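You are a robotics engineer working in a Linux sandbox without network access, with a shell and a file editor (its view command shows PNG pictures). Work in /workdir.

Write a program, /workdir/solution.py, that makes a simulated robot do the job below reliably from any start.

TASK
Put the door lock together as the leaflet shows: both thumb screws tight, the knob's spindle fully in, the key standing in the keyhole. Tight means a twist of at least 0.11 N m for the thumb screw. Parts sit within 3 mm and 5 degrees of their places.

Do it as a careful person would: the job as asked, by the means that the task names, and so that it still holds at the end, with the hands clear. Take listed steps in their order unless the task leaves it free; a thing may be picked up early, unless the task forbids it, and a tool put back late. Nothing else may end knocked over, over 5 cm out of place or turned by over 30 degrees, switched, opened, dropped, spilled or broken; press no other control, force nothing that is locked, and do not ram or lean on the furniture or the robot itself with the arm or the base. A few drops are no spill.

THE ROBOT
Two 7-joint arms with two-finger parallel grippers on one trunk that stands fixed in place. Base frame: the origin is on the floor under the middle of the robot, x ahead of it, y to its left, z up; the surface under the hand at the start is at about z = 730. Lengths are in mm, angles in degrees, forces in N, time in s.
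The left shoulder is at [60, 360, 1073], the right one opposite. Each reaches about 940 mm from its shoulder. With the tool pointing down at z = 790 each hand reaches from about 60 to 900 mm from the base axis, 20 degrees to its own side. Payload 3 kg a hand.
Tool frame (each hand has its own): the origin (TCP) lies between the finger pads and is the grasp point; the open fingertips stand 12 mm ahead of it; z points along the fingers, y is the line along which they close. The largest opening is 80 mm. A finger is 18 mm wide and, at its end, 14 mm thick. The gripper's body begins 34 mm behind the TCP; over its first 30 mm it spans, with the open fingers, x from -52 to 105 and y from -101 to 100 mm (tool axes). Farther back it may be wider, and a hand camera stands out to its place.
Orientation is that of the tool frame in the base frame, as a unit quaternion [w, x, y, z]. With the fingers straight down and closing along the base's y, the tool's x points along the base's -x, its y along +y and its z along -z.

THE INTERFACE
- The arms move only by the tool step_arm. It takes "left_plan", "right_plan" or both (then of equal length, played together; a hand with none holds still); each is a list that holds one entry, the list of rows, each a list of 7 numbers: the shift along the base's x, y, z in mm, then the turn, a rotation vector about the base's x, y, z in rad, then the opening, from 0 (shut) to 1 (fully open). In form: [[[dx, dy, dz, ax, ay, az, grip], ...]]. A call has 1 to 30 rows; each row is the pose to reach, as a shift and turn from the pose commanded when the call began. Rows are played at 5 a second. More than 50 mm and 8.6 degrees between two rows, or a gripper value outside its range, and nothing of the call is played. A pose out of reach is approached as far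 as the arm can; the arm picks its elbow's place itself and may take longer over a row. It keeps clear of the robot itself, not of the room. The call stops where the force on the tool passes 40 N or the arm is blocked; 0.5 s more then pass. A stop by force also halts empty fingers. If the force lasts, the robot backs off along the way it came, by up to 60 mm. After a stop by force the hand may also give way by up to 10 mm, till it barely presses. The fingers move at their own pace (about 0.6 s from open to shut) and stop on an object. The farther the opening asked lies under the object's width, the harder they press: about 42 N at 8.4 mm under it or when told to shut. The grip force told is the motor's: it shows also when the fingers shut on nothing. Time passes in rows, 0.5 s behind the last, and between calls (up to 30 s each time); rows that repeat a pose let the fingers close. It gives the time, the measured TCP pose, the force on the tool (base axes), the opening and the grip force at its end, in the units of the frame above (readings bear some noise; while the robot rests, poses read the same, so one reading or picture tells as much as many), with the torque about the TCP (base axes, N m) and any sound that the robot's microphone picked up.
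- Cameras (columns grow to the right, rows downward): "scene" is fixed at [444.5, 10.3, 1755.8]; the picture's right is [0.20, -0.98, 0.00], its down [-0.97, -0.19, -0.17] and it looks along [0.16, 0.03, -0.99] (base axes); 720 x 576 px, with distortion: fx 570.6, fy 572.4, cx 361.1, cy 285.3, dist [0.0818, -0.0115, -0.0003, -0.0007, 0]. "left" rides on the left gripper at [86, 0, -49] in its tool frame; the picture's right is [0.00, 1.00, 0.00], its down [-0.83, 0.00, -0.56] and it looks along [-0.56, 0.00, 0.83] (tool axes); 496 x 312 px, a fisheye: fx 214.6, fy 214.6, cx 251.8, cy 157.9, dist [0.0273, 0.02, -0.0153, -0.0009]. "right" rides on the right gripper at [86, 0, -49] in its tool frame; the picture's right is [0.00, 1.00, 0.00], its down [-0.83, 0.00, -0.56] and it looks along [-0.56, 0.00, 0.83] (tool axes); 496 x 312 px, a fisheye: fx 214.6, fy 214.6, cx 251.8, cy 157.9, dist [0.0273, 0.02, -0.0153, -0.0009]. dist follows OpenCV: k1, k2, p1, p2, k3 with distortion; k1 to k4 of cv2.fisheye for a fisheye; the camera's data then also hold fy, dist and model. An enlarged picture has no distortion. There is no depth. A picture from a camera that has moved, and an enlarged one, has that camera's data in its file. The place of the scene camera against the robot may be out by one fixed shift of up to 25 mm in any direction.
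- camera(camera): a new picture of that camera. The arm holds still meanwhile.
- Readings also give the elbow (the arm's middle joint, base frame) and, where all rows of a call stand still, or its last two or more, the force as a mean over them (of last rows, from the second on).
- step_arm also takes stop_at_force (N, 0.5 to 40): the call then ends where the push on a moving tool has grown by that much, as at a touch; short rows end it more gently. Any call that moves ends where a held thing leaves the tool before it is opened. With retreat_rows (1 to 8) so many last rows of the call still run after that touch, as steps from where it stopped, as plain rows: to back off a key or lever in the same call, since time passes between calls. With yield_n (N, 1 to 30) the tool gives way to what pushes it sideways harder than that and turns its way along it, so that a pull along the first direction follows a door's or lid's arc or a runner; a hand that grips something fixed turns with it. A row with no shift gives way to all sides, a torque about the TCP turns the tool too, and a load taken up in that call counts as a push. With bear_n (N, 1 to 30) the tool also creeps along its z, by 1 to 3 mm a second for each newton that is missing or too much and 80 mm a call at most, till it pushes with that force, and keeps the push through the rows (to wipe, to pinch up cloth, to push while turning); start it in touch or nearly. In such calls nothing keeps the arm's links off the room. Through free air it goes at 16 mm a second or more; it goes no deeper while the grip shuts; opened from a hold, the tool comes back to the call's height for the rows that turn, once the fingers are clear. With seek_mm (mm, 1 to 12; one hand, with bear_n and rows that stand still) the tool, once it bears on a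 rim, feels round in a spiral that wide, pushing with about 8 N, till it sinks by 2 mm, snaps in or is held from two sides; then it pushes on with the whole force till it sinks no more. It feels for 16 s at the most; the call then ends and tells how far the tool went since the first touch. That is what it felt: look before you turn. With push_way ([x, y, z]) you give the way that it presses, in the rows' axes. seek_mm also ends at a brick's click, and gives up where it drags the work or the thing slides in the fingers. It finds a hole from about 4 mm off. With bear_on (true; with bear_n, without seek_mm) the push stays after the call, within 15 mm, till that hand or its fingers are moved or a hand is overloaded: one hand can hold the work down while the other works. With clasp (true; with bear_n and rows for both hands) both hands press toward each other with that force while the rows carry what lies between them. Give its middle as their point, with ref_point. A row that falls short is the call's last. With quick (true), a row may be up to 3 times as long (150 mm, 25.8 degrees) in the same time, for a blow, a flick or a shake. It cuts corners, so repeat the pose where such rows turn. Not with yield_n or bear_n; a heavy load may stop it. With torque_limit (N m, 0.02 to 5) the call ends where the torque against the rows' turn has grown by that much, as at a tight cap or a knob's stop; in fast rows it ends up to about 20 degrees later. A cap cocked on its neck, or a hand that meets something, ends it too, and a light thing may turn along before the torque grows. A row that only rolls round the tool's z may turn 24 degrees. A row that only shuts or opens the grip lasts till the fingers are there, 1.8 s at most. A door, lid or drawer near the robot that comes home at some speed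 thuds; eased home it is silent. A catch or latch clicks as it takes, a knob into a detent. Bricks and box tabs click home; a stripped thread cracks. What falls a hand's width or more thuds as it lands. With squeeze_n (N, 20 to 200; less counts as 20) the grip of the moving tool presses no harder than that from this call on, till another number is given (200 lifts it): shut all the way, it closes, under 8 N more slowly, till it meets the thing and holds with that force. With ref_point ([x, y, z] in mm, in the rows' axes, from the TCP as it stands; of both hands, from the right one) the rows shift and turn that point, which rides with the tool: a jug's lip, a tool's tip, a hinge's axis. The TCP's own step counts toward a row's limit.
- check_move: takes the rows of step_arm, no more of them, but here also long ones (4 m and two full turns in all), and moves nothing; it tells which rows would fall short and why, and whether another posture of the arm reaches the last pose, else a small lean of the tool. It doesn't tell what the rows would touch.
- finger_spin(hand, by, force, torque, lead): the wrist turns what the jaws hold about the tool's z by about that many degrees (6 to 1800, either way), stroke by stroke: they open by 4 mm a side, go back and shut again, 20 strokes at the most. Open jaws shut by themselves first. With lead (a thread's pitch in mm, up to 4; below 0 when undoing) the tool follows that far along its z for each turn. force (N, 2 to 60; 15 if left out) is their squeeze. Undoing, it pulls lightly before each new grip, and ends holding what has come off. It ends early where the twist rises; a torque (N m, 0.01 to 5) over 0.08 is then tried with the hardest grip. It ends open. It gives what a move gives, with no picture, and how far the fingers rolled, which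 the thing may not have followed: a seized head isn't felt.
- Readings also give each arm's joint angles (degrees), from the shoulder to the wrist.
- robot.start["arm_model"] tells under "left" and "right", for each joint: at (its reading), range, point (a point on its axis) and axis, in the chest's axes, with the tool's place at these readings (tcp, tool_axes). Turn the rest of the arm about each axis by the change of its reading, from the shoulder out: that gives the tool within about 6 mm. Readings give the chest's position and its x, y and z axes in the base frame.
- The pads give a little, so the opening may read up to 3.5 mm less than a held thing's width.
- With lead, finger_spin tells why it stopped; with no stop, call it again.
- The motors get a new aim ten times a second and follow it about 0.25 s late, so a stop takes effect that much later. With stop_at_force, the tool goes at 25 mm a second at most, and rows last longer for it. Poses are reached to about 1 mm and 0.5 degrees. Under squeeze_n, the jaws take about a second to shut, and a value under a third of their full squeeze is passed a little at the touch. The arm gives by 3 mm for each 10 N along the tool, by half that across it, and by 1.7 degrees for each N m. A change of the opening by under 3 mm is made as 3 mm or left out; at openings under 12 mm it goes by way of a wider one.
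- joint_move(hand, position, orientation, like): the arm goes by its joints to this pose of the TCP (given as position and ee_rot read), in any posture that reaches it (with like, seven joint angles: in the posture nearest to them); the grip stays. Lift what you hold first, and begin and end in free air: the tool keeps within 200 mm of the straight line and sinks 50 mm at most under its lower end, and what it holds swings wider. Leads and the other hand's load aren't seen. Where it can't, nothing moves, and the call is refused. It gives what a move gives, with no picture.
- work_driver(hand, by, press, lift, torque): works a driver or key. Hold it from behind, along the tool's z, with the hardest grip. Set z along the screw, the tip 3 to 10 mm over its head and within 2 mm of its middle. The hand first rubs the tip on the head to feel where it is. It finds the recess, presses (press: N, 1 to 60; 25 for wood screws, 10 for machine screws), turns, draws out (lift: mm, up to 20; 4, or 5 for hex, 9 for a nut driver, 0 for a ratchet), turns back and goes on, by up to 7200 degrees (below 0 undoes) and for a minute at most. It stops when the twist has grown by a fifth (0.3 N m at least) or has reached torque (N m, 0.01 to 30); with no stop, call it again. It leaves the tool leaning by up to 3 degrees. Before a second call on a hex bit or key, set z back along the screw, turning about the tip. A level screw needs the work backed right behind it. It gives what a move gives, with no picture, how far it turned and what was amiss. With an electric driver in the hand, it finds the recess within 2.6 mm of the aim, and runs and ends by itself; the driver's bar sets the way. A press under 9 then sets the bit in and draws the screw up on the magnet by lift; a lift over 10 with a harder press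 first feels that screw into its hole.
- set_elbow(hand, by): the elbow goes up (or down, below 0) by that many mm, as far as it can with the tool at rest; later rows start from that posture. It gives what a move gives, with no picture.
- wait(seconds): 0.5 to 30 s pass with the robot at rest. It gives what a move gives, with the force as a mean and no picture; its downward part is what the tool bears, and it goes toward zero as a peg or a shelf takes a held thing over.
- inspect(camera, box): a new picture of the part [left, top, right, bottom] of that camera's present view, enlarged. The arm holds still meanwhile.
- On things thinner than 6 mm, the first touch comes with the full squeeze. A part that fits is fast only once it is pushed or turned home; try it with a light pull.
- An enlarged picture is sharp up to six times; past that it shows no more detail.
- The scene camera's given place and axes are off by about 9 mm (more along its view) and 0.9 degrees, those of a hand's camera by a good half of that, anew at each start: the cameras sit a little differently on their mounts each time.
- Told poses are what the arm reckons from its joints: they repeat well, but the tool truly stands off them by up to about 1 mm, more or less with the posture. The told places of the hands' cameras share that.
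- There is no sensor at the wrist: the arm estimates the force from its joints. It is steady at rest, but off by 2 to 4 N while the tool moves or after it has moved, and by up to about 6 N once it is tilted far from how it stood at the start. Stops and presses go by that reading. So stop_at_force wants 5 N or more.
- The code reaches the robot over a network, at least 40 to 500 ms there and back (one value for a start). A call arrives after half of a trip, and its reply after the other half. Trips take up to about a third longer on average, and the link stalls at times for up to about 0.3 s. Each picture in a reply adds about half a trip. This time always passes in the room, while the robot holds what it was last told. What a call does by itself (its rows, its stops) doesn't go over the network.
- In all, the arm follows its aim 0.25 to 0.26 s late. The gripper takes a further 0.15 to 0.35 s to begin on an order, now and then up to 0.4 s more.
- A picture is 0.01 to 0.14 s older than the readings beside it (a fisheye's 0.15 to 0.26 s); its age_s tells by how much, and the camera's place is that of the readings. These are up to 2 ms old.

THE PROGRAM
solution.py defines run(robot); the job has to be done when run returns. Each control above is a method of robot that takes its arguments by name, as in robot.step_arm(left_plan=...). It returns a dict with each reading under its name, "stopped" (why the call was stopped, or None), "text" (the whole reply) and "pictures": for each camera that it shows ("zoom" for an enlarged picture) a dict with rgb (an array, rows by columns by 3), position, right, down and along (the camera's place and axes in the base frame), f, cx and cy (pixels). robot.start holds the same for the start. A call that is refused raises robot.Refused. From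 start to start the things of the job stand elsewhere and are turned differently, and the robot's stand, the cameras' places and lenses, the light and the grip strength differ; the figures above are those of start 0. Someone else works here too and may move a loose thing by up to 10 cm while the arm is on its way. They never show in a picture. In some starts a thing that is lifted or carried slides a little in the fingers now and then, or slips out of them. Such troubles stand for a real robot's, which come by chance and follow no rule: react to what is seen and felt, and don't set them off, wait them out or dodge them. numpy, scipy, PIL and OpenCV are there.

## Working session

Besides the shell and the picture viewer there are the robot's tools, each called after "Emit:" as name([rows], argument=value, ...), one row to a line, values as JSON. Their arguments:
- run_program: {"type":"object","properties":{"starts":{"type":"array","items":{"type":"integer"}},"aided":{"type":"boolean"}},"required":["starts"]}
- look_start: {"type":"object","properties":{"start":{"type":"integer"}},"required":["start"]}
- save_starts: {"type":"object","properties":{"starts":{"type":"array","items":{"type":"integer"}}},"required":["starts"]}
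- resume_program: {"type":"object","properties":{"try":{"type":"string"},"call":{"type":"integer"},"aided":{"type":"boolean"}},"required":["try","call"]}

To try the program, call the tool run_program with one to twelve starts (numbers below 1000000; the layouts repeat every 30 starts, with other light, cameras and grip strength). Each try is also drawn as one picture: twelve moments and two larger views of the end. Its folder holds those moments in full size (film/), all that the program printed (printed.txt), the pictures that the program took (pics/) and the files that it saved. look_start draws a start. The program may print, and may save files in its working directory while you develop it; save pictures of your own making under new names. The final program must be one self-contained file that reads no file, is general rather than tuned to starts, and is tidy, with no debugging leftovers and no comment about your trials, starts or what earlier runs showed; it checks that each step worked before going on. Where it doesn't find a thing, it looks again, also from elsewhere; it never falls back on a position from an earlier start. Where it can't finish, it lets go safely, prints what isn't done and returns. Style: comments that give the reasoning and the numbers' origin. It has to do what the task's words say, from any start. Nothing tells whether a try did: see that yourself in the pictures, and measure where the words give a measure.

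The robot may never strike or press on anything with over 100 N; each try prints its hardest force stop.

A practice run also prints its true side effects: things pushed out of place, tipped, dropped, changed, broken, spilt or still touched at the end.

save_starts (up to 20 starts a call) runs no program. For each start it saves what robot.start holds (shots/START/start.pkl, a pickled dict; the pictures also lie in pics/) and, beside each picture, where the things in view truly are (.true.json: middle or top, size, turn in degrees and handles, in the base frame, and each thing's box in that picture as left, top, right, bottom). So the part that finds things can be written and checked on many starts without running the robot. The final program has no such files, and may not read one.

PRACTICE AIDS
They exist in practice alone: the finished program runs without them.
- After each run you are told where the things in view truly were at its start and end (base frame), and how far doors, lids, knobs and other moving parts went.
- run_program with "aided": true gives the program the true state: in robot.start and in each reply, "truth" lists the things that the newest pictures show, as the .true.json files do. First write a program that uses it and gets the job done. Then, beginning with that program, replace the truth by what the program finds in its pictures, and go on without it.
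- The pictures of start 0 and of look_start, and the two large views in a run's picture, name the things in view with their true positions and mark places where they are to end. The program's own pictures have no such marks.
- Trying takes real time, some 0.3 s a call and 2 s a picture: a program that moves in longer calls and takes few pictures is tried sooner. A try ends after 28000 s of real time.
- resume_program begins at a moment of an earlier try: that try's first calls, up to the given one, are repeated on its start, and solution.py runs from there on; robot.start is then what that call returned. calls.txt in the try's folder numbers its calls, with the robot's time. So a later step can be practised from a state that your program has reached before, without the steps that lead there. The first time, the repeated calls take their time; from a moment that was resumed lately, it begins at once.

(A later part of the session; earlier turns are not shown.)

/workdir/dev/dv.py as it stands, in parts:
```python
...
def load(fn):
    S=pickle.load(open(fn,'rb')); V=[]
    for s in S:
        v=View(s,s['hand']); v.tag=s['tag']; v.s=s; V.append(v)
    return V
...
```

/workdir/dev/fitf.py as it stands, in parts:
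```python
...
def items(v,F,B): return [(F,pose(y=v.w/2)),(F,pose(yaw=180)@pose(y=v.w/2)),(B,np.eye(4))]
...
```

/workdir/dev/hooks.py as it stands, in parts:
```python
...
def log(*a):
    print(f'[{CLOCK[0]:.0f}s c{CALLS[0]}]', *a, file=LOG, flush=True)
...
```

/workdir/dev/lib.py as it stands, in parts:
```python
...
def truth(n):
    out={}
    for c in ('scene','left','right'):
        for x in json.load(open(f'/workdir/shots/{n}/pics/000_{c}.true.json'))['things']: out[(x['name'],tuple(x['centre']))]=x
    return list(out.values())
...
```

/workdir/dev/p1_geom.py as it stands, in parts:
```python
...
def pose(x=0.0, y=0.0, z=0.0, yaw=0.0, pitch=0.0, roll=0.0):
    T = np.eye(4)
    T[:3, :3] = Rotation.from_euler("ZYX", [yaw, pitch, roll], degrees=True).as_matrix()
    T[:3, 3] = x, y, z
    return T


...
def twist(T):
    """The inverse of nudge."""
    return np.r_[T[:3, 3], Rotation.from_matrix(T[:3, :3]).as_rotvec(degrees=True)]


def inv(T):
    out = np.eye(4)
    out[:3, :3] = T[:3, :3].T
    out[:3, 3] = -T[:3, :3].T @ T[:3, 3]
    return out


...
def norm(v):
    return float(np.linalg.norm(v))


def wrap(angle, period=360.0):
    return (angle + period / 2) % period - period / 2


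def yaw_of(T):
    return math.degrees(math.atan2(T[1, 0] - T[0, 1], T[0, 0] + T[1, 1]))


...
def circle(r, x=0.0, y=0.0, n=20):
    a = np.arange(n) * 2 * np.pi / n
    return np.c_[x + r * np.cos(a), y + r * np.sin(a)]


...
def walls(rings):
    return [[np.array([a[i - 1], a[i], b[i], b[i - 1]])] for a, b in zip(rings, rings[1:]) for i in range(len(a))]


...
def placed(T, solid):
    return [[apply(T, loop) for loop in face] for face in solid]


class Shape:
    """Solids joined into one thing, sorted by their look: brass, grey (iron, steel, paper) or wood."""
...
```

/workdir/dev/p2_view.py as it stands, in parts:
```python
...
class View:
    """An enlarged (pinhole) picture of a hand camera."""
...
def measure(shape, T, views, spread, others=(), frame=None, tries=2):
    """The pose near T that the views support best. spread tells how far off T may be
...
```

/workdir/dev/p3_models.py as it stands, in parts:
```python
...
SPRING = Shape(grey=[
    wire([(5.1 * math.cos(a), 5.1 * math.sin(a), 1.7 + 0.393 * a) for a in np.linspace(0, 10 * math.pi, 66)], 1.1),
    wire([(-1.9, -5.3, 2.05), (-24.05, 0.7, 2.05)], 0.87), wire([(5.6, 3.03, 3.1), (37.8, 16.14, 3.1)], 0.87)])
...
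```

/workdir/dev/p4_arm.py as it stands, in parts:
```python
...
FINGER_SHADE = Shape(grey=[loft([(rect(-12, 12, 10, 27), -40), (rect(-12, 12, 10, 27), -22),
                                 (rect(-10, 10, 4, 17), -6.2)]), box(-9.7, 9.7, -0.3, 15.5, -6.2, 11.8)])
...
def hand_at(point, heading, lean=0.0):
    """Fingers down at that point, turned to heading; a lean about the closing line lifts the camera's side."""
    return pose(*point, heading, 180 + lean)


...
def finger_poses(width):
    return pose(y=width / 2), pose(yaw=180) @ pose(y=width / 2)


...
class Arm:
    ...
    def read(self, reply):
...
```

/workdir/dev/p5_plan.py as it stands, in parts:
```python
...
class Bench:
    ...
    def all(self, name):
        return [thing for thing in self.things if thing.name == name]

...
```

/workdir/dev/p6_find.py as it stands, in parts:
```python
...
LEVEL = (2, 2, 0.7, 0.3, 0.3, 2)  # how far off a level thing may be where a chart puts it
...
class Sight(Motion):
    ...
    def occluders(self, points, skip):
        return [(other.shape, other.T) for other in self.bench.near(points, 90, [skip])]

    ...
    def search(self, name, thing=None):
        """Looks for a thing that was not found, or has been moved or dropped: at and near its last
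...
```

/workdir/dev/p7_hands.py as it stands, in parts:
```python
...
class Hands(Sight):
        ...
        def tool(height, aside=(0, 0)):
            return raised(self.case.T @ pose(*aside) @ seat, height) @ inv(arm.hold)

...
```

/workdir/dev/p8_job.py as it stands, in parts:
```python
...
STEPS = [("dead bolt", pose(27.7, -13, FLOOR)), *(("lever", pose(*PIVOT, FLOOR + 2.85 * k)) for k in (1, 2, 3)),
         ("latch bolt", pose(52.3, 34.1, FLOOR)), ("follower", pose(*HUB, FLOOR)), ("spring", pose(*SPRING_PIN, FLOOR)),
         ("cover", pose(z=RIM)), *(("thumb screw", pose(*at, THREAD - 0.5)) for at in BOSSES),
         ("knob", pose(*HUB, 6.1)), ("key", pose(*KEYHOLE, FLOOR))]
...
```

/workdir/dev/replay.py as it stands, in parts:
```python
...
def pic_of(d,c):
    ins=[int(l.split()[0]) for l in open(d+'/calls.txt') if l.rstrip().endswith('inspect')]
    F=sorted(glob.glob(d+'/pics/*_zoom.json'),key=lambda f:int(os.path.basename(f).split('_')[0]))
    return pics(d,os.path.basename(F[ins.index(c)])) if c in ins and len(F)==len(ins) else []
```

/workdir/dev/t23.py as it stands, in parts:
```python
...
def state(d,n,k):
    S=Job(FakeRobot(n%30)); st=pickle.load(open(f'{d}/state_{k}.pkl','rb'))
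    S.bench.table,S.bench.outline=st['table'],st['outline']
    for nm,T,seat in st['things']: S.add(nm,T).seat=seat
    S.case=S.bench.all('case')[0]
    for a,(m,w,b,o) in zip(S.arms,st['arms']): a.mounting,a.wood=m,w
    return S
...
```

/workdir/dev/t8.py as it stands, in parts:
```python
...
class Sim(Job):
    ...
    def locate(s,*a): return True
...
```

View /workdir/out/m.png

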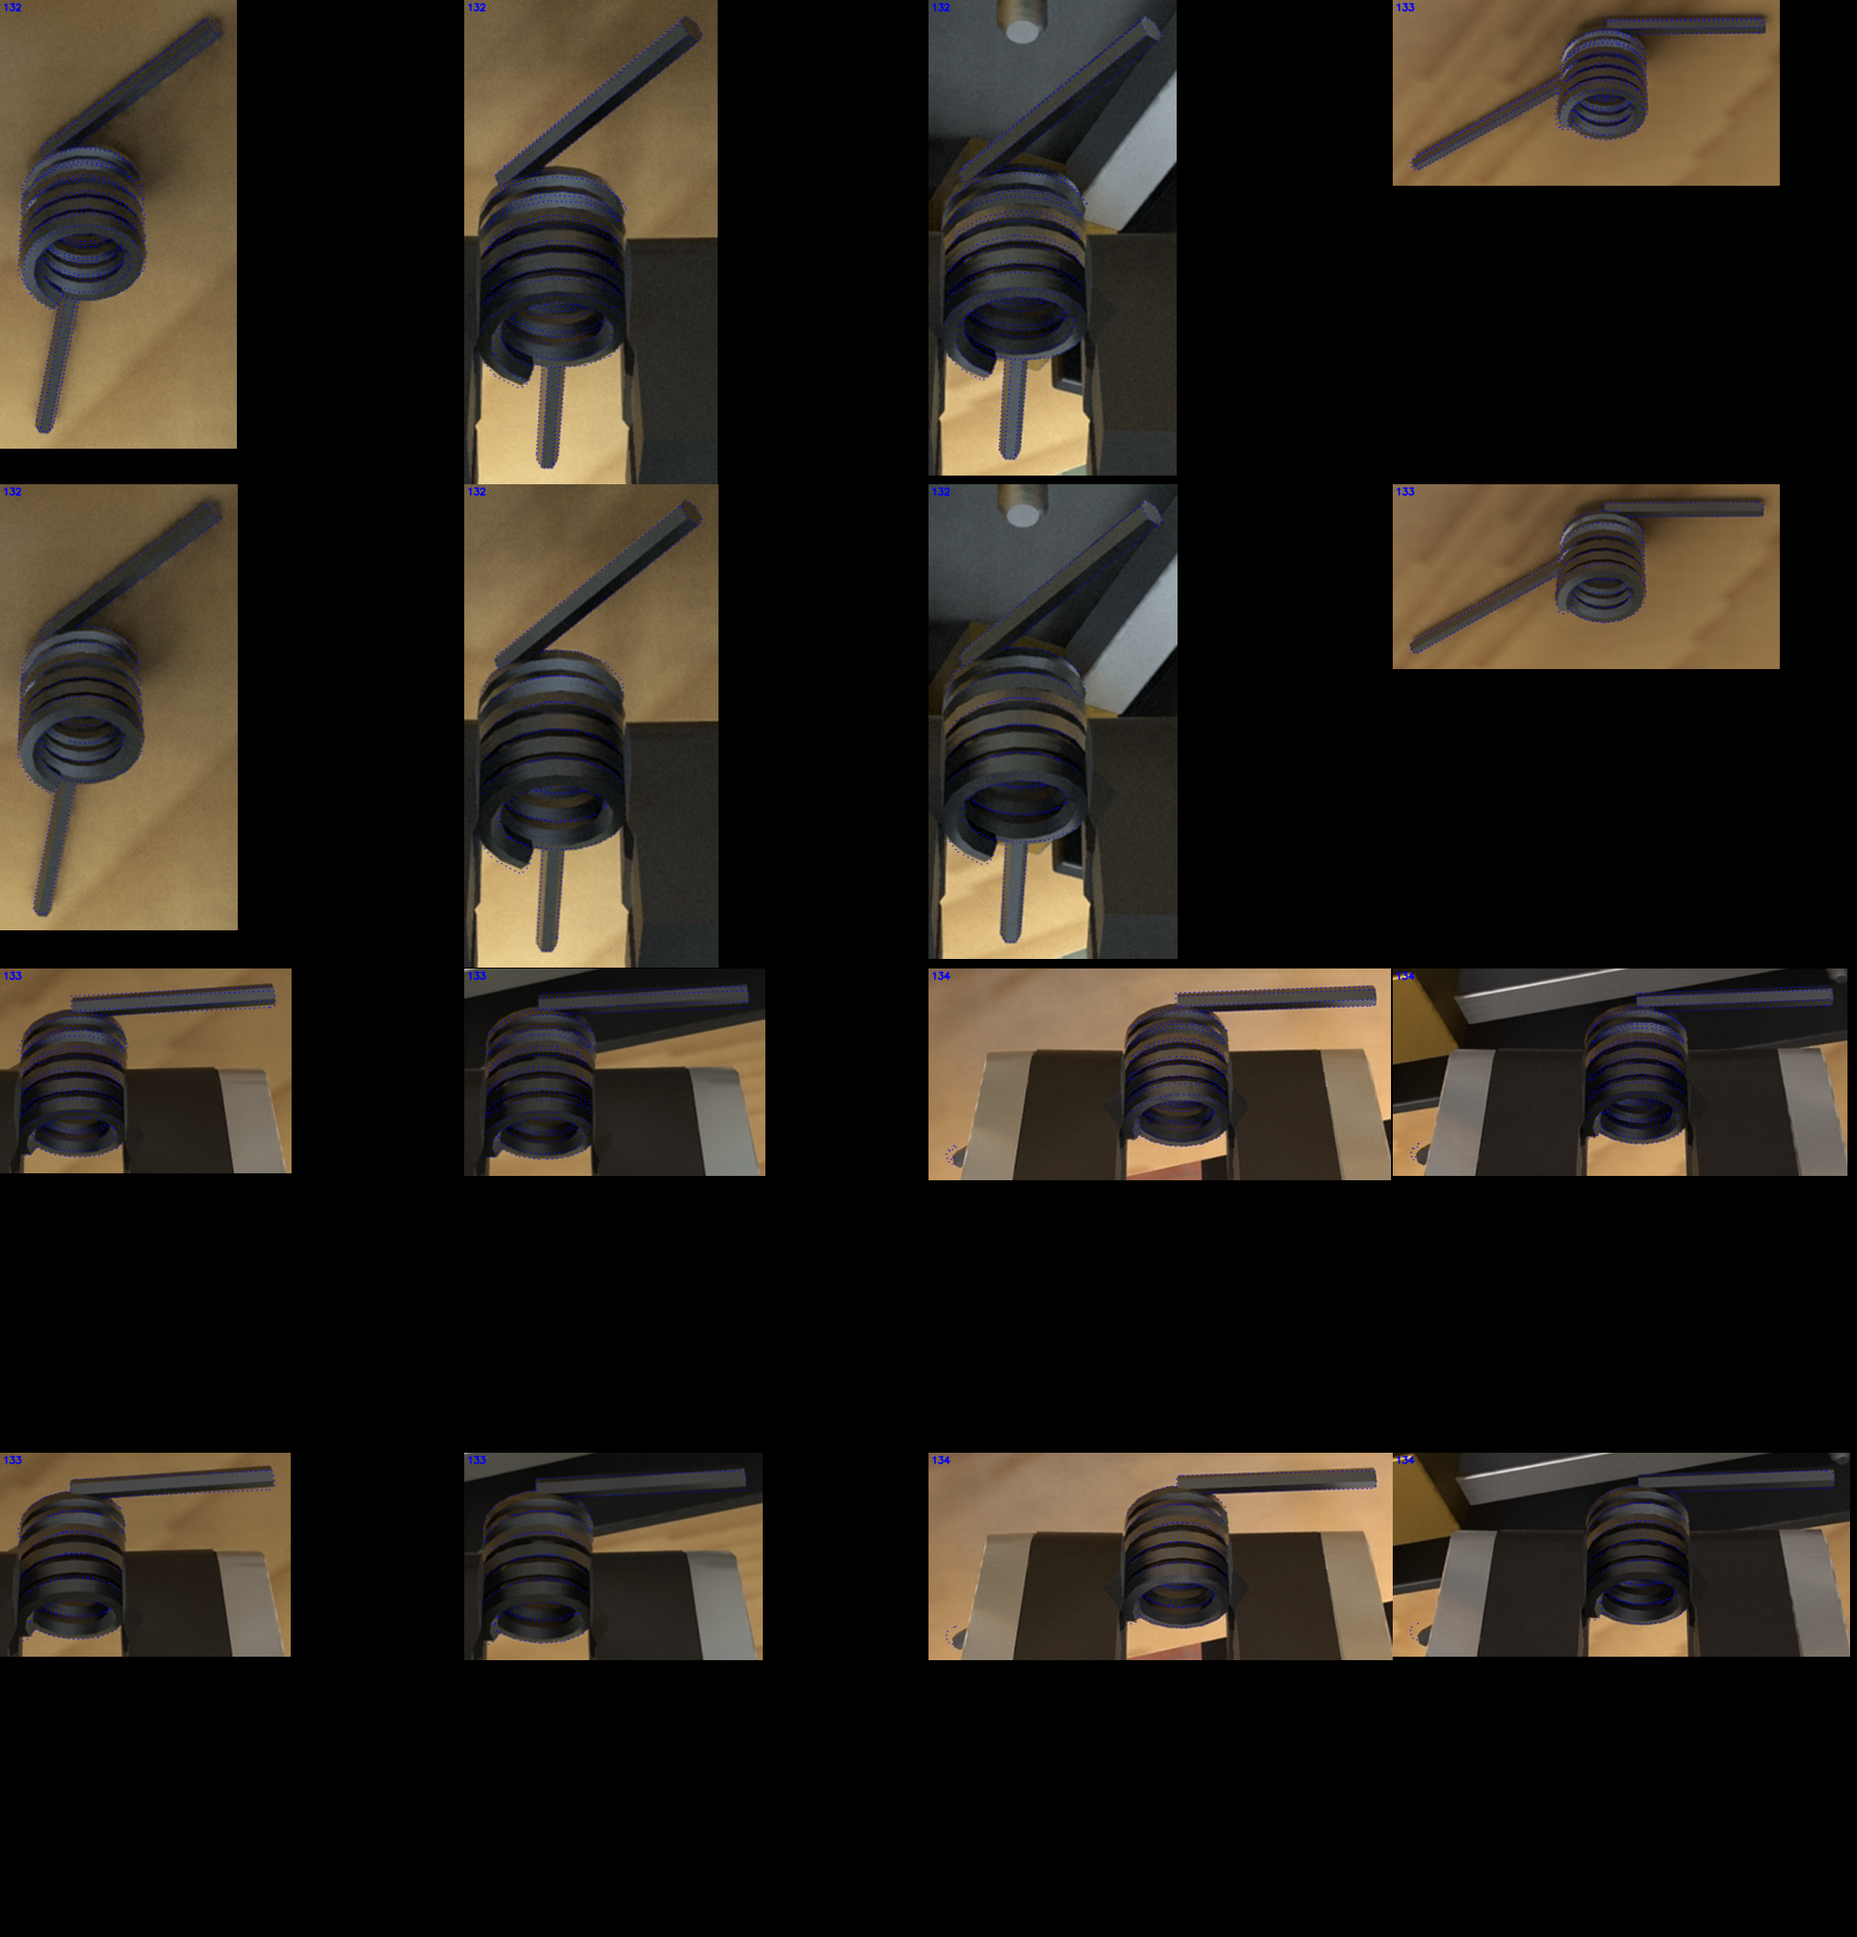

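```bash
cd /workdir; cat dev/replay.py | head -30; grep -n -A28 '== spring' runs/033_start133/log.txt | cut -c1-190; python3 - <<'EOF'
import json
for c in ('scene',):
    for x in json.load(open(f'/workdir/shots/13/pics/000_{c}.true.json'))['things']:
        if 'spring' in x['name']: print(x)
EOF
```

```text
import re
exec(open('/workdir/dev/lib.py').read())
def log(*a): pass
def save_state(*a): pass
def replay(d,n):
    """Job with the run's mountings, and the first survey's views"""
    S=Job(FakeRobot(n%30)); txt=open(d+'/log.txt').read()
    for a in S.arms:
        a.mounting=nudge([float(x) for x in re.search(rf'calibrated {a.name} \[([^\]]*)\]',txt).group(1).split()])
    P=pics(d,"0[0-4]?_zoom.json"); V=[View(p,S.arms[i//11]) for i,p in enumerate(P[:22]) if i%11>=3]
    for a in S.arms: a.wood=np.median(np.vstack([colour(v.tone[::8,::8]).reshape(-1,3) for v in V if v.arm is a]),0)
    return S,V,P
def mosaic(S,V,h=4,area=(480,1000,-680,680)):
    ch=Chart(V,S.bench.table,area); W,H=ch.size*2; tot=np.zeros((H,W,3),np.float32); cnt=np.zeros((H,W),np.float32)
    for v in V:
        r=ch.rectified(v,h)
        if r:
            (i,j),tone,mask=r; tot[2*j:2*j+mask.shape[0],2*i:2*i+mask.shape[1]]+=(np.exp(tone)-25)*mask[...,None]; cnt[2*j:2*j+mask.shape[0],2*i:2*i+mask.shape[1]]+=mask
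    return np.uint8(np.clip(tot/np.maximum(cnt,0.5)[...,None],0,255))[:,:,::-1].copy(),ch
def pic_of(d,c):
    ins=[int(l.split()[0]) for l in open(d+'/calls.txt') if l.rstrip().endswith('inspect')]
    F=sorted(glob.glob(d+'/pics/*_zoom.json'),key=lambda f:int(os.path.basename(f).split('_')[0]))
    return pics(d,os.path.basename(F[ins.index(c)])) if c in ins and len(F)==len(ins) else []
317:[407s c376] == spring right cost 4.4 at [751. -16. 738.] tilt 0 grasp [-0.  -0.  21.5] [ 0. -0.  0. 75.] 21.3 4 wind 25
318-[412s c377] unwind left 103
319-[415s c378] unwound 5
320-[419s c380]   fit 261 spring  v1 n389 s0.63 d [ 0.52  0.19  0.02 -0.   -0.   -0.15] sd [0.25 0.35 0.73 0.3  0.3  0.5 ]
321-[421s c382]   fit 262 spring  v2 n729 s0.61 d [ 0.3  -0.06 -1.43 -0.04  0.01  0.64] sd [0.17 0.23 0.34 0.29 0.29 0.33]
322-[428s c387]   fit 263 spring hand v1 n272 s0.71 d [ 0.04  0.02 -0.01  0.11  0.03 -0.34] sd [0.41 0.17 0.26 0.54 1.02 1.07]
323-[428s c387]   fit 264 spring hand v1 n265 s0.85 d [ 0.03  0.06 -0.25  0.56  0.12 -3.34] sd [1.   0.21 0.61 1.11 1.61 1.93]
324-[428s c387]   fit 265 spring hand v1 n264 s0.85 d [ 0.05  0.    0.04  0.01 -0.11 -0.07] sd [0.4  0.16 0.25 0.5  0.98 0.88]
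325-[428s c387] insert spring
326-[431s c389]   fit 266 spring hand v1 n280 s0.83 d [-0.01 -0.03 -0.01  0.01 -0.05  0.  ] sd [0.4  0.17 0.25 0.5  0.97 0.89]
327-[431s c389]   fit 267 spring hand v1 n282 s0.84 d [ 0.15 -0.07 -0.14  0.01  0.47 -0.01] sd [1.02 0.21 0.61 1.1  1.59 1.88]
328-[431s c389]   held [12.18 11.42 42.62 -0.22 -0.1  -0.19] None
329-[431s c393]   fit 268 case  v4 n1939 s0.78 d [ 1.23  1.15 -1.11  0.05  0.05  0.03] sd [0.06 0.09 0.08 0.1  0.09 0.06]
330-[434s c395]   fit 269 spring hand v1 n277 s0.81 d [ 0.02 -0.03  0.01 -0.01 -0.11  0.02] sd [0.41 0.18 0.25 0.51 0.97 0.92]
331-[434s c395]   fit 270 spring hand v1 n272 s0.81 d [-0.7  -0.07  0.48 -0.08 -1.41 -0.33] sd [1.17 0.19 0.69 1.11 1.53 1.94]
332-[434s c395]   fit 271 spring hand v1 n272 s0.81 d [-0.02 -0.    0.01 -0.01 -0.   -0.01] sd [0.41 0.17 0.25 0.51 0.94 0.92]
333-[434s c395]   held [12.16 12.27 27.51  0.58 -0.07 -0.26] None
334-[434s c401]   fit 272 case  v6 n2199 s0.81 d [ 0.04 -0.11 -0.1   0.04 -0.    0.03] sd [0.05 0.07 0.06 0.06 0.07 0.06]
335-[440s c403]   fit 273 spring hand v1 n256 s0.76 d [ 0.02  0.01  0.01  0.03 -0.04 -0.12] sd [0.4  0.16 0.26 0.5  1.05 0.89]
336-[440s c403]   fit 274 spring hand v1 n249 s0.76 d [-0.45  0.    0.33 -0.06  1.25 -0.1 ] sd [1.37 0.19 0.85 1.11 2.68 1.87]
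337-[440s c403]   held [12.1  11.94  5.99  0.16 -0.24  0.37] None
338-[440s c408]   fit 275 case  v5 n1921 s0.76 d [ 0.12  0.16  0.07  0.01  0.04 -0.01] sd [0.06 0.09 0.06 0.06 0.06 0.06]
339-[445s c414]   fit 276 case  v4 n1931 s0.80 d [-0.16 -0.19 -0.11  0.02  0.02 -0.01] sd [0.06 0.08 0.07 0.07 0.07 0.06]
340-[445s c415]   fit 277 spring  v1 n399 s0.72 d [-0.11  0.11 -0.11 -0.17 -0.01  1.24] sd [0.61 0.28 0.68 0.83 0.8  0.72]
341-[445s c415] seated spring [ 0.03 -0.25 -0.13  0.01 -0.17  1.24]
342-[445s c415] review range(3, 7)
343-[464s c423]   fit 278 case  v4 n2840 s0.71 d [-1.31 -0.96  0.83 -0.11 -0.02 -0.07] sd [0.06 0.09 0.17 0.2  0.24 0.06]
344-[464s c423]   fit 279 lever  v4 n709 s0.75 d [ 0.06 -0.06  0.3  -0.06  0.01 -0.12] sd [0.05 0.09 0.34 0.39 0.39 0.13]
345-[464s c423]   fit 280 lever  v4 n709 s0.76 d [ 0.09 -0.03  0.47 -0.05  0.01 -0.16] sd [0.05 0.09 0.39 0.39 0.39 0.13]
{'name': 'latch spring', 'centre': [751.0, -16.0, 737.0], 'size': [62.0, 24.0, 14.0], 'yaw': -129.0, 'tilt': 0, 'foot_top_z': [730.0, 744.0], 'box': [348, 284, 372, 301]}
```

```bash
cd /workdir; cat > dev/t27.py <<'EOF'
exec(open('/workdir/dev/t23.py').read().split("if __name__")[0])
def hexw(path,r,N):
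    path = np.array(path, float); rings = []
    for point, run in zip(path, np.gradient(path, axis=0)):
        side = np.cross(run, [0, 0, 1])
        rings.append(point + circle(r, n=N) @ [side / norm(side), np.cross(run, side) / norm(run) / norm(side)])
    return walls(rings) + [[rings[0][::-1]], [rings[-1]]]
def full(P,N,dz=0):
    coil=hexw([(P[0]*math.cos(a),P[0]*math.sin(a),P[1]+P[2]*a/2/np.pi-dz) for a in np.linspace(P[4]/5,10*math.pi+P[5]/5,71)],P[3],N)
    leg=lambda yaw,off,x0,x1,r,z: placed(pose(yaw=yaw),hexw([(x0,off,z-dz),(x1,off,z-dz)],r,N))
    return Shape(grey=[coil,leg(*P[6:10],P[13],P[14]),leg(P[10],P[11],5.5,P[12],P[13],P[15])])
M={'old':SPRING,'r12':full(pickle.load(open('/workdir/out/legs12.pkl','rb')),12,0.8),'h6':full(pickle.load(open('/workdir/out/legs6.pkl','rb')),6,0.8),
   'mix':full([5.2,1.75,2.46,1.0,0.16,0,164.5,5.25,0.3,23.2,21.45,1.07,40.3,1.0,1.75,1.75],12,0.8)}
TR={131:-1,132:0,133:4,134:3.5,137:0,138:0,140:3,141:1}
if __name__=='__main__':
 for run,n in [('033',n) for n in TR]+[('030',121),('030',123),('030',129),('030',135)]:
    d=f'/workdir/runs/{run}_start{n}'; S=state(d,n,6); txt=open(d+'/log.txt').read()
    m=re.search(r'== spring (\w+).*grasp \[([^\]]*)\] \[([^\]]*)\]',txt); arm=S.arms[m.group(1)=='right']
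    g=hand_at(list(map(float,m.group(2).split())),float(m.group(3).split()[-1]))
    t=[x for x in truth(n%30) if 'spring' in x['name']][0]; sp=S.bench.all('spring')[0]
    c1,c2=map(int,re.search(r'== spring .*\n(?:.*unw.*\n)*.*c(\d+)\]   fit \d+ spring  v1.*\n.*c(\d+)\]   fit \d+ spring  v2',txt).groups())
    V=[View(pic_of(d,c)[0],arm) for c in (c1,c2)]
    cs=list(dict.fromkeys(re.findall(r'c(\d+)\]   fit \d+ spring hand',txt)))[:4]
    print(n,'grasp',m.group(2),m.group(3),'true end',TR.get(n))
    for k,sh in M.items():
        f=measure(sh,sp.T,V,(2,2,1,0.3,0.3,3),tries=4); out=[f'table {wrap(yaw_of(f.T)-t["yaw"]):.1f} z {f.T[2,3]-S.bench.table:.1f} s{f.support:.2f} | hand']
        hold=None
        for c in cs:
            v=View(pic_of(d,int(c))[0],arm); v.blockers=[(FINGER_SHADE,v.tool@T) for T in finger_poses(11)]
            if hold is None: T0=pose(*(v.tool@inv(g))[:3,3],yaw_of(f.T)); hold=inv(v.tool)@T0
            h=measure(sh,v.tool@hold,[v],(3,0.7,3,1.5,7,4),frame=v.tool@pose(z=6),tries=3)
            out.append(f'{twist(inv(v.tool@hold)@h.T)[5]:.1f} s{h.support:.2f}')
        if run=='033':
            S7=state(d,n,7); c=int(re.search(r'c(\d+)\] seated spring',txt).group(1)); a7=S7.arms[re.findall(r'== spring (\w+)',txt)[-1]=='right']; s7=S7.bench.all('spring')[0]
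            v=View(pic_of(d,c)[0],a7); vs=[View(p,a7) for kk in range(c-6,c) for p in pic_of(d,kk)]; vs=[w for w in vs if norm(w.told[:3,3]-v.told[:3,3])<0.5]
            S7.locate(S7.case,vs,LEVEL); seat=S7.case.T@STEPS[6][1]; oth=S7.occluders(s7.points,s7)
            for spr,tr in (((1,1,1,1,1,2),2),((1,1,1,1,1,4),4)):
                h=measure(sh,seat,[v],spr,oth,tries=tr); out.append(f'| end {twist(inv(seat)@h.T)[5]:.1f} s{h.support:.2f}')
        print('   ',k,*out,flush=True)
EOF
OMP_NUM_THREADS=1 python3 dev/t27.py
```

```text
131 grasp  0.   0.  21.5   -0.    0.    0. -135. true end -1
    old table -0.4 z -0.8 s0.66 | hand 0.8 s0.73 1.0 s0.74 0.9 s0.75 1.6 s0.69 | end -1.1 s0.68 | end -1.5 s0.68
    r12 table 0.1 z -0.5 s0.69 | hand -0.5 s0.83 -0.3 s0.85 -0.5 s0.82 -0.5 s0.74 | end -0.9 s0.74 | end -1.0 s0.73
    h6 table 0.1 z 0.0 s0.73 | hand -0.5 s0.80 -0.5 s0.81 -0.4 s0.80 -0.3 s0.73 | end 0.2 s0.64 | end 0.3 s0.64
    mix table 0.2 z -0.2 s0.71 | hand -0.6 s0.81 -0.7 s0.84 -0.2 s0.82 -0.7 s0.74 | end -0.8 s0.69 | end -1.3 s0.66
132 grasp -0.  -0.  21.5  0. -0.  0. 30. true end 0
    old table -1.2 z -0.4 s0.74 | hand 5.8 s0.83 6.2 s0.81 6.2 s0.81 6.4 s0.74 | end 0.0 s0.74 | end 0.6 s0.76
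    r12 table -0.7 z 0.2 s0.75 | hand 6.0 s0.87 6.1 s0.84 5.9 s0.87 5.6 s0.71 | end 0.3 s0.80 | end 0.4 s0.79
    h6 table -0.5 z 0.3 s0.76 | hand 5.9 s0.81 5.6 s0.76 5.8 s0.79 5.7 s0.72 | end -0.0 s0.79 | end 0.3 s0.73
    mix table -0.7 z 0.4 s0.76 | hand 5.8 s0.86 6.0 s0.84 5.7 s0.86 5.7 s0.74 | end 0.9 s0.75 | end 0.8 s0.74
133 grasp -0.  -0.  21.5  0. -0.  0. 75. true end 4
    old table -0.7 z -0.8 s0.59 | hand 3.3 s0.85 3.2 s0.83 3.2 s0.81 2.1 s0.67 | end 1.4 s0.72 | end 1.5 s0.72
    r12 table -1.0 z -0.7 s0.56 | hand 4.2 s0.83 4.3 s0.82 4.0 s0.81 2.3 s0.62 | end 2.4 s0.76 | end 2.9 s0.76
    h6 table -1.3 z -0.4 s0.59 | hand 3.4 s0.73 3.5 s0.73 3.4 s0.71 3.1 s0.63 | end 2.3 s0.75 | end 2.8 s0.72
    mix table -0.4 z -0.8 s0.60 | hand 3.4 s0.86 3.1 s0.83 2.9 s0.83 2.8 s0.71 | end 2.3 s0.76 | end 2.8 s0.77
134 grasp -0.  -0.  21.5  0. -0.  0. 75. true end 3.5
    old table -0.5 z 0.2 s0.65 | hand 2.3 s0.85 2.0 s0.84 0.8 s0.82 1.4 s0.73 | end 1.1 s0.71 | end 1.3 s0.69
    r12 table -0.3 z 0.1 s0.70 | hand 1.7 s0.86 1.6 s0.85 1.3 s0.86 1.1 s0.75 | end 2.3 s0.77 | end 2.9 s0.76
    h6 table 0.1 z 0.4 s0.62 | hand 1.3 s0.79 1.8 s0.79 1.3 s0.81 1.5 s0.73 | end 2.3 s0.76 | end 4.0 s0.79
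    mix table -0.3 z 0.1 s0.70 | hand 0.7 s0.86 1.0 s0.84 1.3 s0.84 0.4 s0.74 | end 2.1 s0.77 | end 2.5 s0.77
137 grasp -0.   0.  21.5  0. -0.  0.  0. true end 0
    old table -0.7 z -0.5 s0.69 | hand -0.4 s0.83 -1.4 s0.78 -1.0 s0.74 -1.5 s0.72 | end 0.2 s0.71 | end 0.0 s0.71
    r12 table 0.4 z -0.4 s0.72 | hand 0.0 s0.85 -0.7 s0.84 0.1 s0.80 -1.2 s0.73 | end 0.5 s0.67 | end 0.8 s0.75
    h6 table -0.3 z -0.4 s0.76 | hand -0.2 s0.78 -0.2 s0.81 -0.2 s0.77 -1.1 s0.67 | end 0.8 s0.74 | end 0.8 s0.74
    mix table 0.3 z -0.4 s0.73 | hand -0.2 s0.86 -0.6 s0.79 -0.1 s0.81 -1.1 s0.72 | end 0.5 s0.72 | end 0.7 s0.73
138 grasp -0.   0.  21.5  0. -0.  0.  0. true end 0
    old table 0.3 z -1.0 s0.66 | hand -0.6 s0.79 -0.8 s0.80 -0.7 s0.79 -1.3 s0.75 | end -0.3 s0.75 | end -0.4 s0.75
    r12 table 0.1 z -0.5 s0.66 | hand 0.3 s0.81 0.1 s0.77 -0.1 s0.81 0.6 s0.72 | end 0.0 s0.73 | end -0.7 s0.70
    h6 table -0.2 z -0.5 s0.67 | hand 0.1 s0.77 0.2 s0.76 0.2 s0.76 0.0 s0.71 | end 0.1 s0.77 | end 0.3 s0.76
    mix table -0.4 z -0.4 s0.65 | hand 0.4 s0.83 0.2 s0.81 0.0 s0.80 0.4 s0.74 | end 0.2 s0.72 | end 0.4 s0.72
140 grasp -0.   0.  21.5  0. -0.  0.  0. true end 3
    old table -0.3 z -0.8 s0.68 | hand -1.3 s0.84 -2.4 s0.79 -1.9 s0.78 -1.5 s0.78 | end 1.9 s0.71 | end 2.0 s0.73
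    r12 table -0.0 z -0.3 s0.74 | hand -0.1 s0.85 -0.7 s0.79 -0.6 s0.78 -0.1 s0.80 | end 1.4 s0.73 | end 2.5 s0.72
    h6 table -0.8 z -0.4 s0.72 | hand -0.2 s0.80 -0.3 s0.81 -0.0 s0.78 -0.2 s0.72 | end 2.4 s0.79 | end 2.6 s0.80
    mix table -0.3 z -0.2 s0.75 | hand -0.3 s0.85 -0.9 s0.81 -0.5 s0.79 -0.3 s0.80 | end 1.4 s0.73 | end 1.8 s0.69
141 grasp -0.   0.  21.5  0. -0.  0.  0. true end 1
    old table -0.5 z -0.6 s0.72 | hand -0.2 s0.86 -1.6 s0.79 -1.2 s0.76 -0.2 s0.77 | end 1.0 s0.69 | end 1.1 s0.70
    r12 table -0.4 z -0.5 s0.71 | hand 0.9 s0.86 0.2 s0.83 0.7 s0.85 0.9 s0.79 | end 1.3 s0.74 | end 1.5 s0.76
    h6 table 0.0 z -0.1 s0.79 | hand -0.3 s0.78 -0.3 s0.78 -0.3 s0.78 -0.4 s0.71 | end 1.5 s0.78 | end 1.6 s0.78
    mix table -0.2 z -0.4 s0.68 | hand 0.4 s0.87 -0.6 s0.81 0.1 s0.81 0.4 s0.79 | end 1.3 s0.75 | end 1.6 s0.75
121 grasp -0.   0.  21.5  0. -0.  0.  0. true end None
    old table 0.0 z -0.3 s0.67 | hand -0.8 s0.86 -1.4 s0.77 -0.9 s0.75 -0.6 s0.76
    r12 table 0.5 z -0.1 s0.68 | hand -0.1 s0.86 -0.4 s0.83 -0.2 s0.84 -0.2 s0.81
    h6 table 0.1 z -0.1 s0.68 | hand -0.3 s0.80 -0.4 s0.79 -0.3 s0.78 -0.4 s0.75
    mix table 0.3 z -0.1 s0.67 | hand -0.3 s0.83 -0.7 s0.80 -0.2 s0.81 -0.6 s0.76
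123 grasp -0.   0.  21.5  0. -0.  0.  0. true end None
    old table -0.7 z -0.3 s0.71 | hand -0.8 s0.84 -1.1 s0.79 -1.2 s0.83 -1.3 s0.71
    r12 table 0.5 z 0.0 s0.73 | hand -0.7 s0.86 -1.1 s0.83 -0.5 s0.80 -1.4 s0.77
    h6 table 0.0 z 0.0 s0.76 | hand -0.9 s0.79 -0.9 s0.80 -0.9 s0.80 -0.9 s0.73
    mix table 0.3 z 0.1 s0.70 | hand -0.7 s0.86 -1.0 s0.82 -0.8 s0.85 -1.2 s0.78
129 grasp -0.   0.  21.5  0. -0.  0.  0. true end None
    old table -0.5 z -0.3 s0.72 | hand -0.5 s0.86 -1.9 s0.79 -1.4 s0.76 -1.8 s0.70
    r12 table -0.3 z -0.3 s0.75 | hand 0.5 s0.86 -0.3 s0.80 0.6 s0.79 -0.9 s0.67
    h6 table -0.4 z -0.2 s0.75 | hand -0.2 s0.80 -0.2 s0.80 -0.2 s0.78 -0.4 s0.69
    mix table -0.1 z -0.2 s0.74 | hand -0.0 s0.87 -0.1 s0.78 0.3 s0.78 0.2 s0.68
135 grasp -0.  -0.  21.5  0. -0.  0. 30. true end None
    old table -0.2 z -0.5 s0.69 | hand 0.1 s0.80 -0.0 s0.80 0.9 s0.80 2.6 s0.74
    r12 table -0.1 z 0.0 s0.76 | hand 0.1 s0.88 0.3 s0.86 0.3 s0.87 3.0 s0.78
    h6 table -0.3 z 0.4 s0.77 | hand -0.5 s0.76 0.7 s0.81 0.8 s0.81 3.5 s0.75
    mix table -0.2 z 0.1 s0.75 | hand 0.0 s0.87 0.2 s0.85 0.4 s0.86 3.0 s0.78
```

```bash
cd /workdir; ls runs/033_start140 | head -40; cat runs/033_start140/printed.txt | head; grep -n -A26 '== spring' runs/033_start140/log.txt | grep -v '  fit' | cut -c1-190; for d in runs/02[3-9]_* runs/03*; do echo -n "$d: "; grep -h -o -E '== spring.*|seated spring.*' $d/log.txt 2>/dev/null | sed -E 's/== spring (\w+) cost.*grasp/\1/' | tr '\n' ' ' | cut -c1-170; echo; done
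```

```text
calls.txt
film
film.png
fits
log.txt
pics
printed.txt
solution.py
state_0.pkl
state_1.pkl
state_10.pkl
state_11.pkl
state_2.pkl
state_3.pkl
state_4.pkl
state_5.pkl
state_6.pkl
state_7.pkl
state_8.pkl
state_9.pkl
Trying again: the left hand did not get where it was sent (stopped in row 10 (left hand): the held thing left the tool; the commanded pose is now the measured one).
Trying again: the right hand did not get where it was sent (stopped in row 6 (right hand): the held thing left the tool; the commanded pose is now the measured one).
The lock is put together.
420:[651s c365] == spring right cost 4.4 at [ 811. -335.  737.] tilt 0 grasp [-0.   0.  21.5] [ 0. -0.  0.  0.] 21.3 4 wind 46
426-[675s c375] insert spring
430-[681s c377]   held [11.79 12.12 42.31  0.34 -0.19 -0.31] None
435-[686s c383]   held [12.57 12.07 27.65 -0.02 -0.42 -0.28] None
439-[694s c389]   held [12.2  12.41  6.48  0.25  0.22  0.42] None
443-[701s c400] seated spring [-0.66  0.59 -0.55 -0.   -0.01  1.96]
444-[701s c400] review range(3, 7)
runs/023_start31: 
runs/023_start32: 
runs/023_start33: == spring left True cost 4.4 grasp [-0.   0.  21.5] [ 0. -0.  0.  0.] 20.5 4 

runs/023_start38: == spring right False cost 9.3 grasp [-0.92 -0.92 18.92] [ 11. -11.   0.  45.] 20.5 0.5 == spring right True cost 4.4 grasp [-0.  -0.  21.5] [ 0. -0.  0. 60.] 20.5 4 

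runs/024_start31: 
runs/024_start32: == spring right False cost 9.4 grasp [ 1.25  0.33 18.92] [  -4.   14.    0. -165.] 21.3 0.5 == spring right True cost 4.4 grasp [-0.  -0.  21.5] [ 0. -0.  0. 45.] 21.3 4 

runs/024_start34: == spring left False cost 12.1 grasp [-3.23 -0.87 19.94] [  11.  -41.    0. -165.] 21.3 0.5 == spring left False cost 12.7 grasp [-2.41  0.65 19.89] [ -8. -29.  -0. 165.]

runs/024_start35: == spring right True cost 4.4 grasp [ 0.  -0.  21.5] [  0.   0.   0. 120.] 21.3 4 

runs/024_start36: == spring left True cost 4.4 grasp [-0.   0.  21.5] [ 0. -0.  0.  0.] 21.3 4 

runs/024_start37: 
runs/024_start39: 
runs/024_start40: 
runs/024_start41: == spring right True cost 8.4 grasp [-0.   0.  21.5] [ -0.  -0.  -0. -60.] 16.3 4 

runs/024_start45: 
runs/024_start46: 
runs/024_start49: 
runs/025_start61: 
runs/025_start63: 
runs/025_start67: 
runs/025_start69: 
runs/025_start70: 
runs/025_start72: 
runs/025_start74: 
runs/025_start77: 
runs/026_start62: 
runs/026_start65: 
runs/026_start68: 
runs/027_start100: == spring right False cost 13.3 grasp [ 2.5   0.   19.89] [ 0. 30.  0.  0.] 21.3 0.5 == spring right True cost 4.4 grasp [ 0.  -0.  21.5] [  0.   0.   0. 120.] 21.3 4 

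runs/027_start101: == spring right True cost 8.4 grasp [-0.   0.  21.5] [ -0.  -0.  -0. -60.] 16.3 4 

runs/027_start105: 
runs/027_start106: == spring left True cost 4.4 grasp [-0.   0.  21.5] [ 0. -0.  0.  0.] 21.3 4 

runs/027_start109: == spring left True cost 4.4 grasp [-0.   0.  21.5] [ 0. -0.  0.  0.] 21.3 4 

runs/027_start114: == spring right False cost 10.0 grasp [-0.   -1.29 18.92] [15. -0.  0. 90.] 21.3 0.5 == spring right True cost 4.4 grasp [-0.  -0.  21.5] [ 0. -0.  0. 75.] 21.3 4 

runs/027_start117: 
runs/027_start99: 
runs/028_start105: 
runs/029_start0: 
runs/029_start14: 
runs/029_start2: 
runs/029_start22: 
runs/030_start121: left [-0.   0.  21.5] [ 0. -0.  0.  0.] 21.3 4 wind 11 seated spring [-0.16  0.31 -0.15 -0.01  0.    0.64] 

runs/030_start123: left [-0.   0.  21.5] [ 0. -0.  0.  0.] 21.3 4 wind 8 seated spring [0.05 0.16 0.01 0.01 0.04 0.28] 

runs/030_start127: left [-1.29  0.   18.92] [  0. -15.   0.   0.] 21.3 0.5 wind 39 right [-0.   0.  21.5] [ 0. -0.  0.  0.] 21.3 4 wind 31 seated spring [-0.54  0.79 -0.48  0.05  0.11  1.35

runs/030_start129: right [-0.   0.  21.5] [ 0. -0.  0.  0.] 21.3 4 wind 16 seated spring [-0.02  0.26 -0.04 -0.06  0.04  0.98] 

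runs/030_start135: left [-0.  -0.  21.5] [ 0. -0.  0. 30.] 21.3 4 wind 17 seated spring [-0.21 -0.71 -0.5   0.11 -0.1   1.87] 

runs/030_start144: right [-0.   -1.29 18.92] [ 15.  -0.   0. -90.] 21.3 0.5 wind 35 right [-0.  -0.  21.5] [ 0. -0.  0. 60.] 21.3 4 wind 13 seated spring [ 0.21 -0.54 -0.33 -0.1   0.06 -0.6

runs/030_start145: left [ 1.29  0.   18.92] [ 0. 15.  0.  0.] 21.3 0.5 wind 14 left [-0.   0.  21.5] [ 0. -0.  0.  0.] 21.3 4 wind 15 seated spring [-0.72  0.15 -0.54  0.01 -0.11  0.09] 

runs/030_start147: left [-2.9  -1.67 19.94] [  21.  -36.    0. -150.] 21.3 0.5 wind 12 left [-0.  -0.  21.5] [ 0. -0.  0. 60.] 21.3 4 wind 2 seated spring [-0.25 -0.68 -0.67  0.13  0.06 -1.

runs/031_start127: 
runs/032_start127: 
runs/033_start131: right [ 0.   0.  21.5] [  -0.    0.    0. -135.] 16.3 4 wind 7 seated spring [ 0.1   0.13 -0.12 -0.06 -0.17 -1.5 ] 

runs/033_start132: left [-0.  -0.  21.5] [ 0. -0.  0. 30.] 21.3 4 wind 16 seated spring [-0.19 -0.76 -0.35  0.01 -0.05  0.52] 

runs/033_start133: right [-0.  -0.  21.5] [ 0. -0.  0. 75.] 21.3 4 wind 25 seated spring [ 0.03 -0.25 -0.13  0.01 -0.17  1.24] 

runs/033_start134: left [-0.  -0.  21.5] [ 0. -0.  0. 75.] 21.3 4 wind 3 seated spring [-0.48  0.07 -0.01  0.14 -0.19  0.97] 

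runs/033_start137: left [-0.   0.  21.5] [ 0. -0.  0.  0.] 21.3 4 wind 3 seated spring [-0.16  0.2  -0.17  0.04 -0.01 -0.1 ] 

runs/033_start138: right [-0.   0.  21.5] [ 0. -0.  0.  0.] 21.3 4 wind 7 seated spring [-0.57  0.58 -0.48 -0.01 -0.08 -0.27] 

runs/033_start140: right [-0.   0.  21.5] [ 0. -0.  0.  0.] 21.3 4 wind 46 seated spring [-0.66  0.59 -0.55 -0.   -0.01  1.96] 

runs/033_start141: right [-0.   0.  21.5] [ 0. -0.  0.  0.] 21.3 4 wind 8 seated spring [-0.31 -0.13 -0.33 -0.05 -0.03  0.98] 
```

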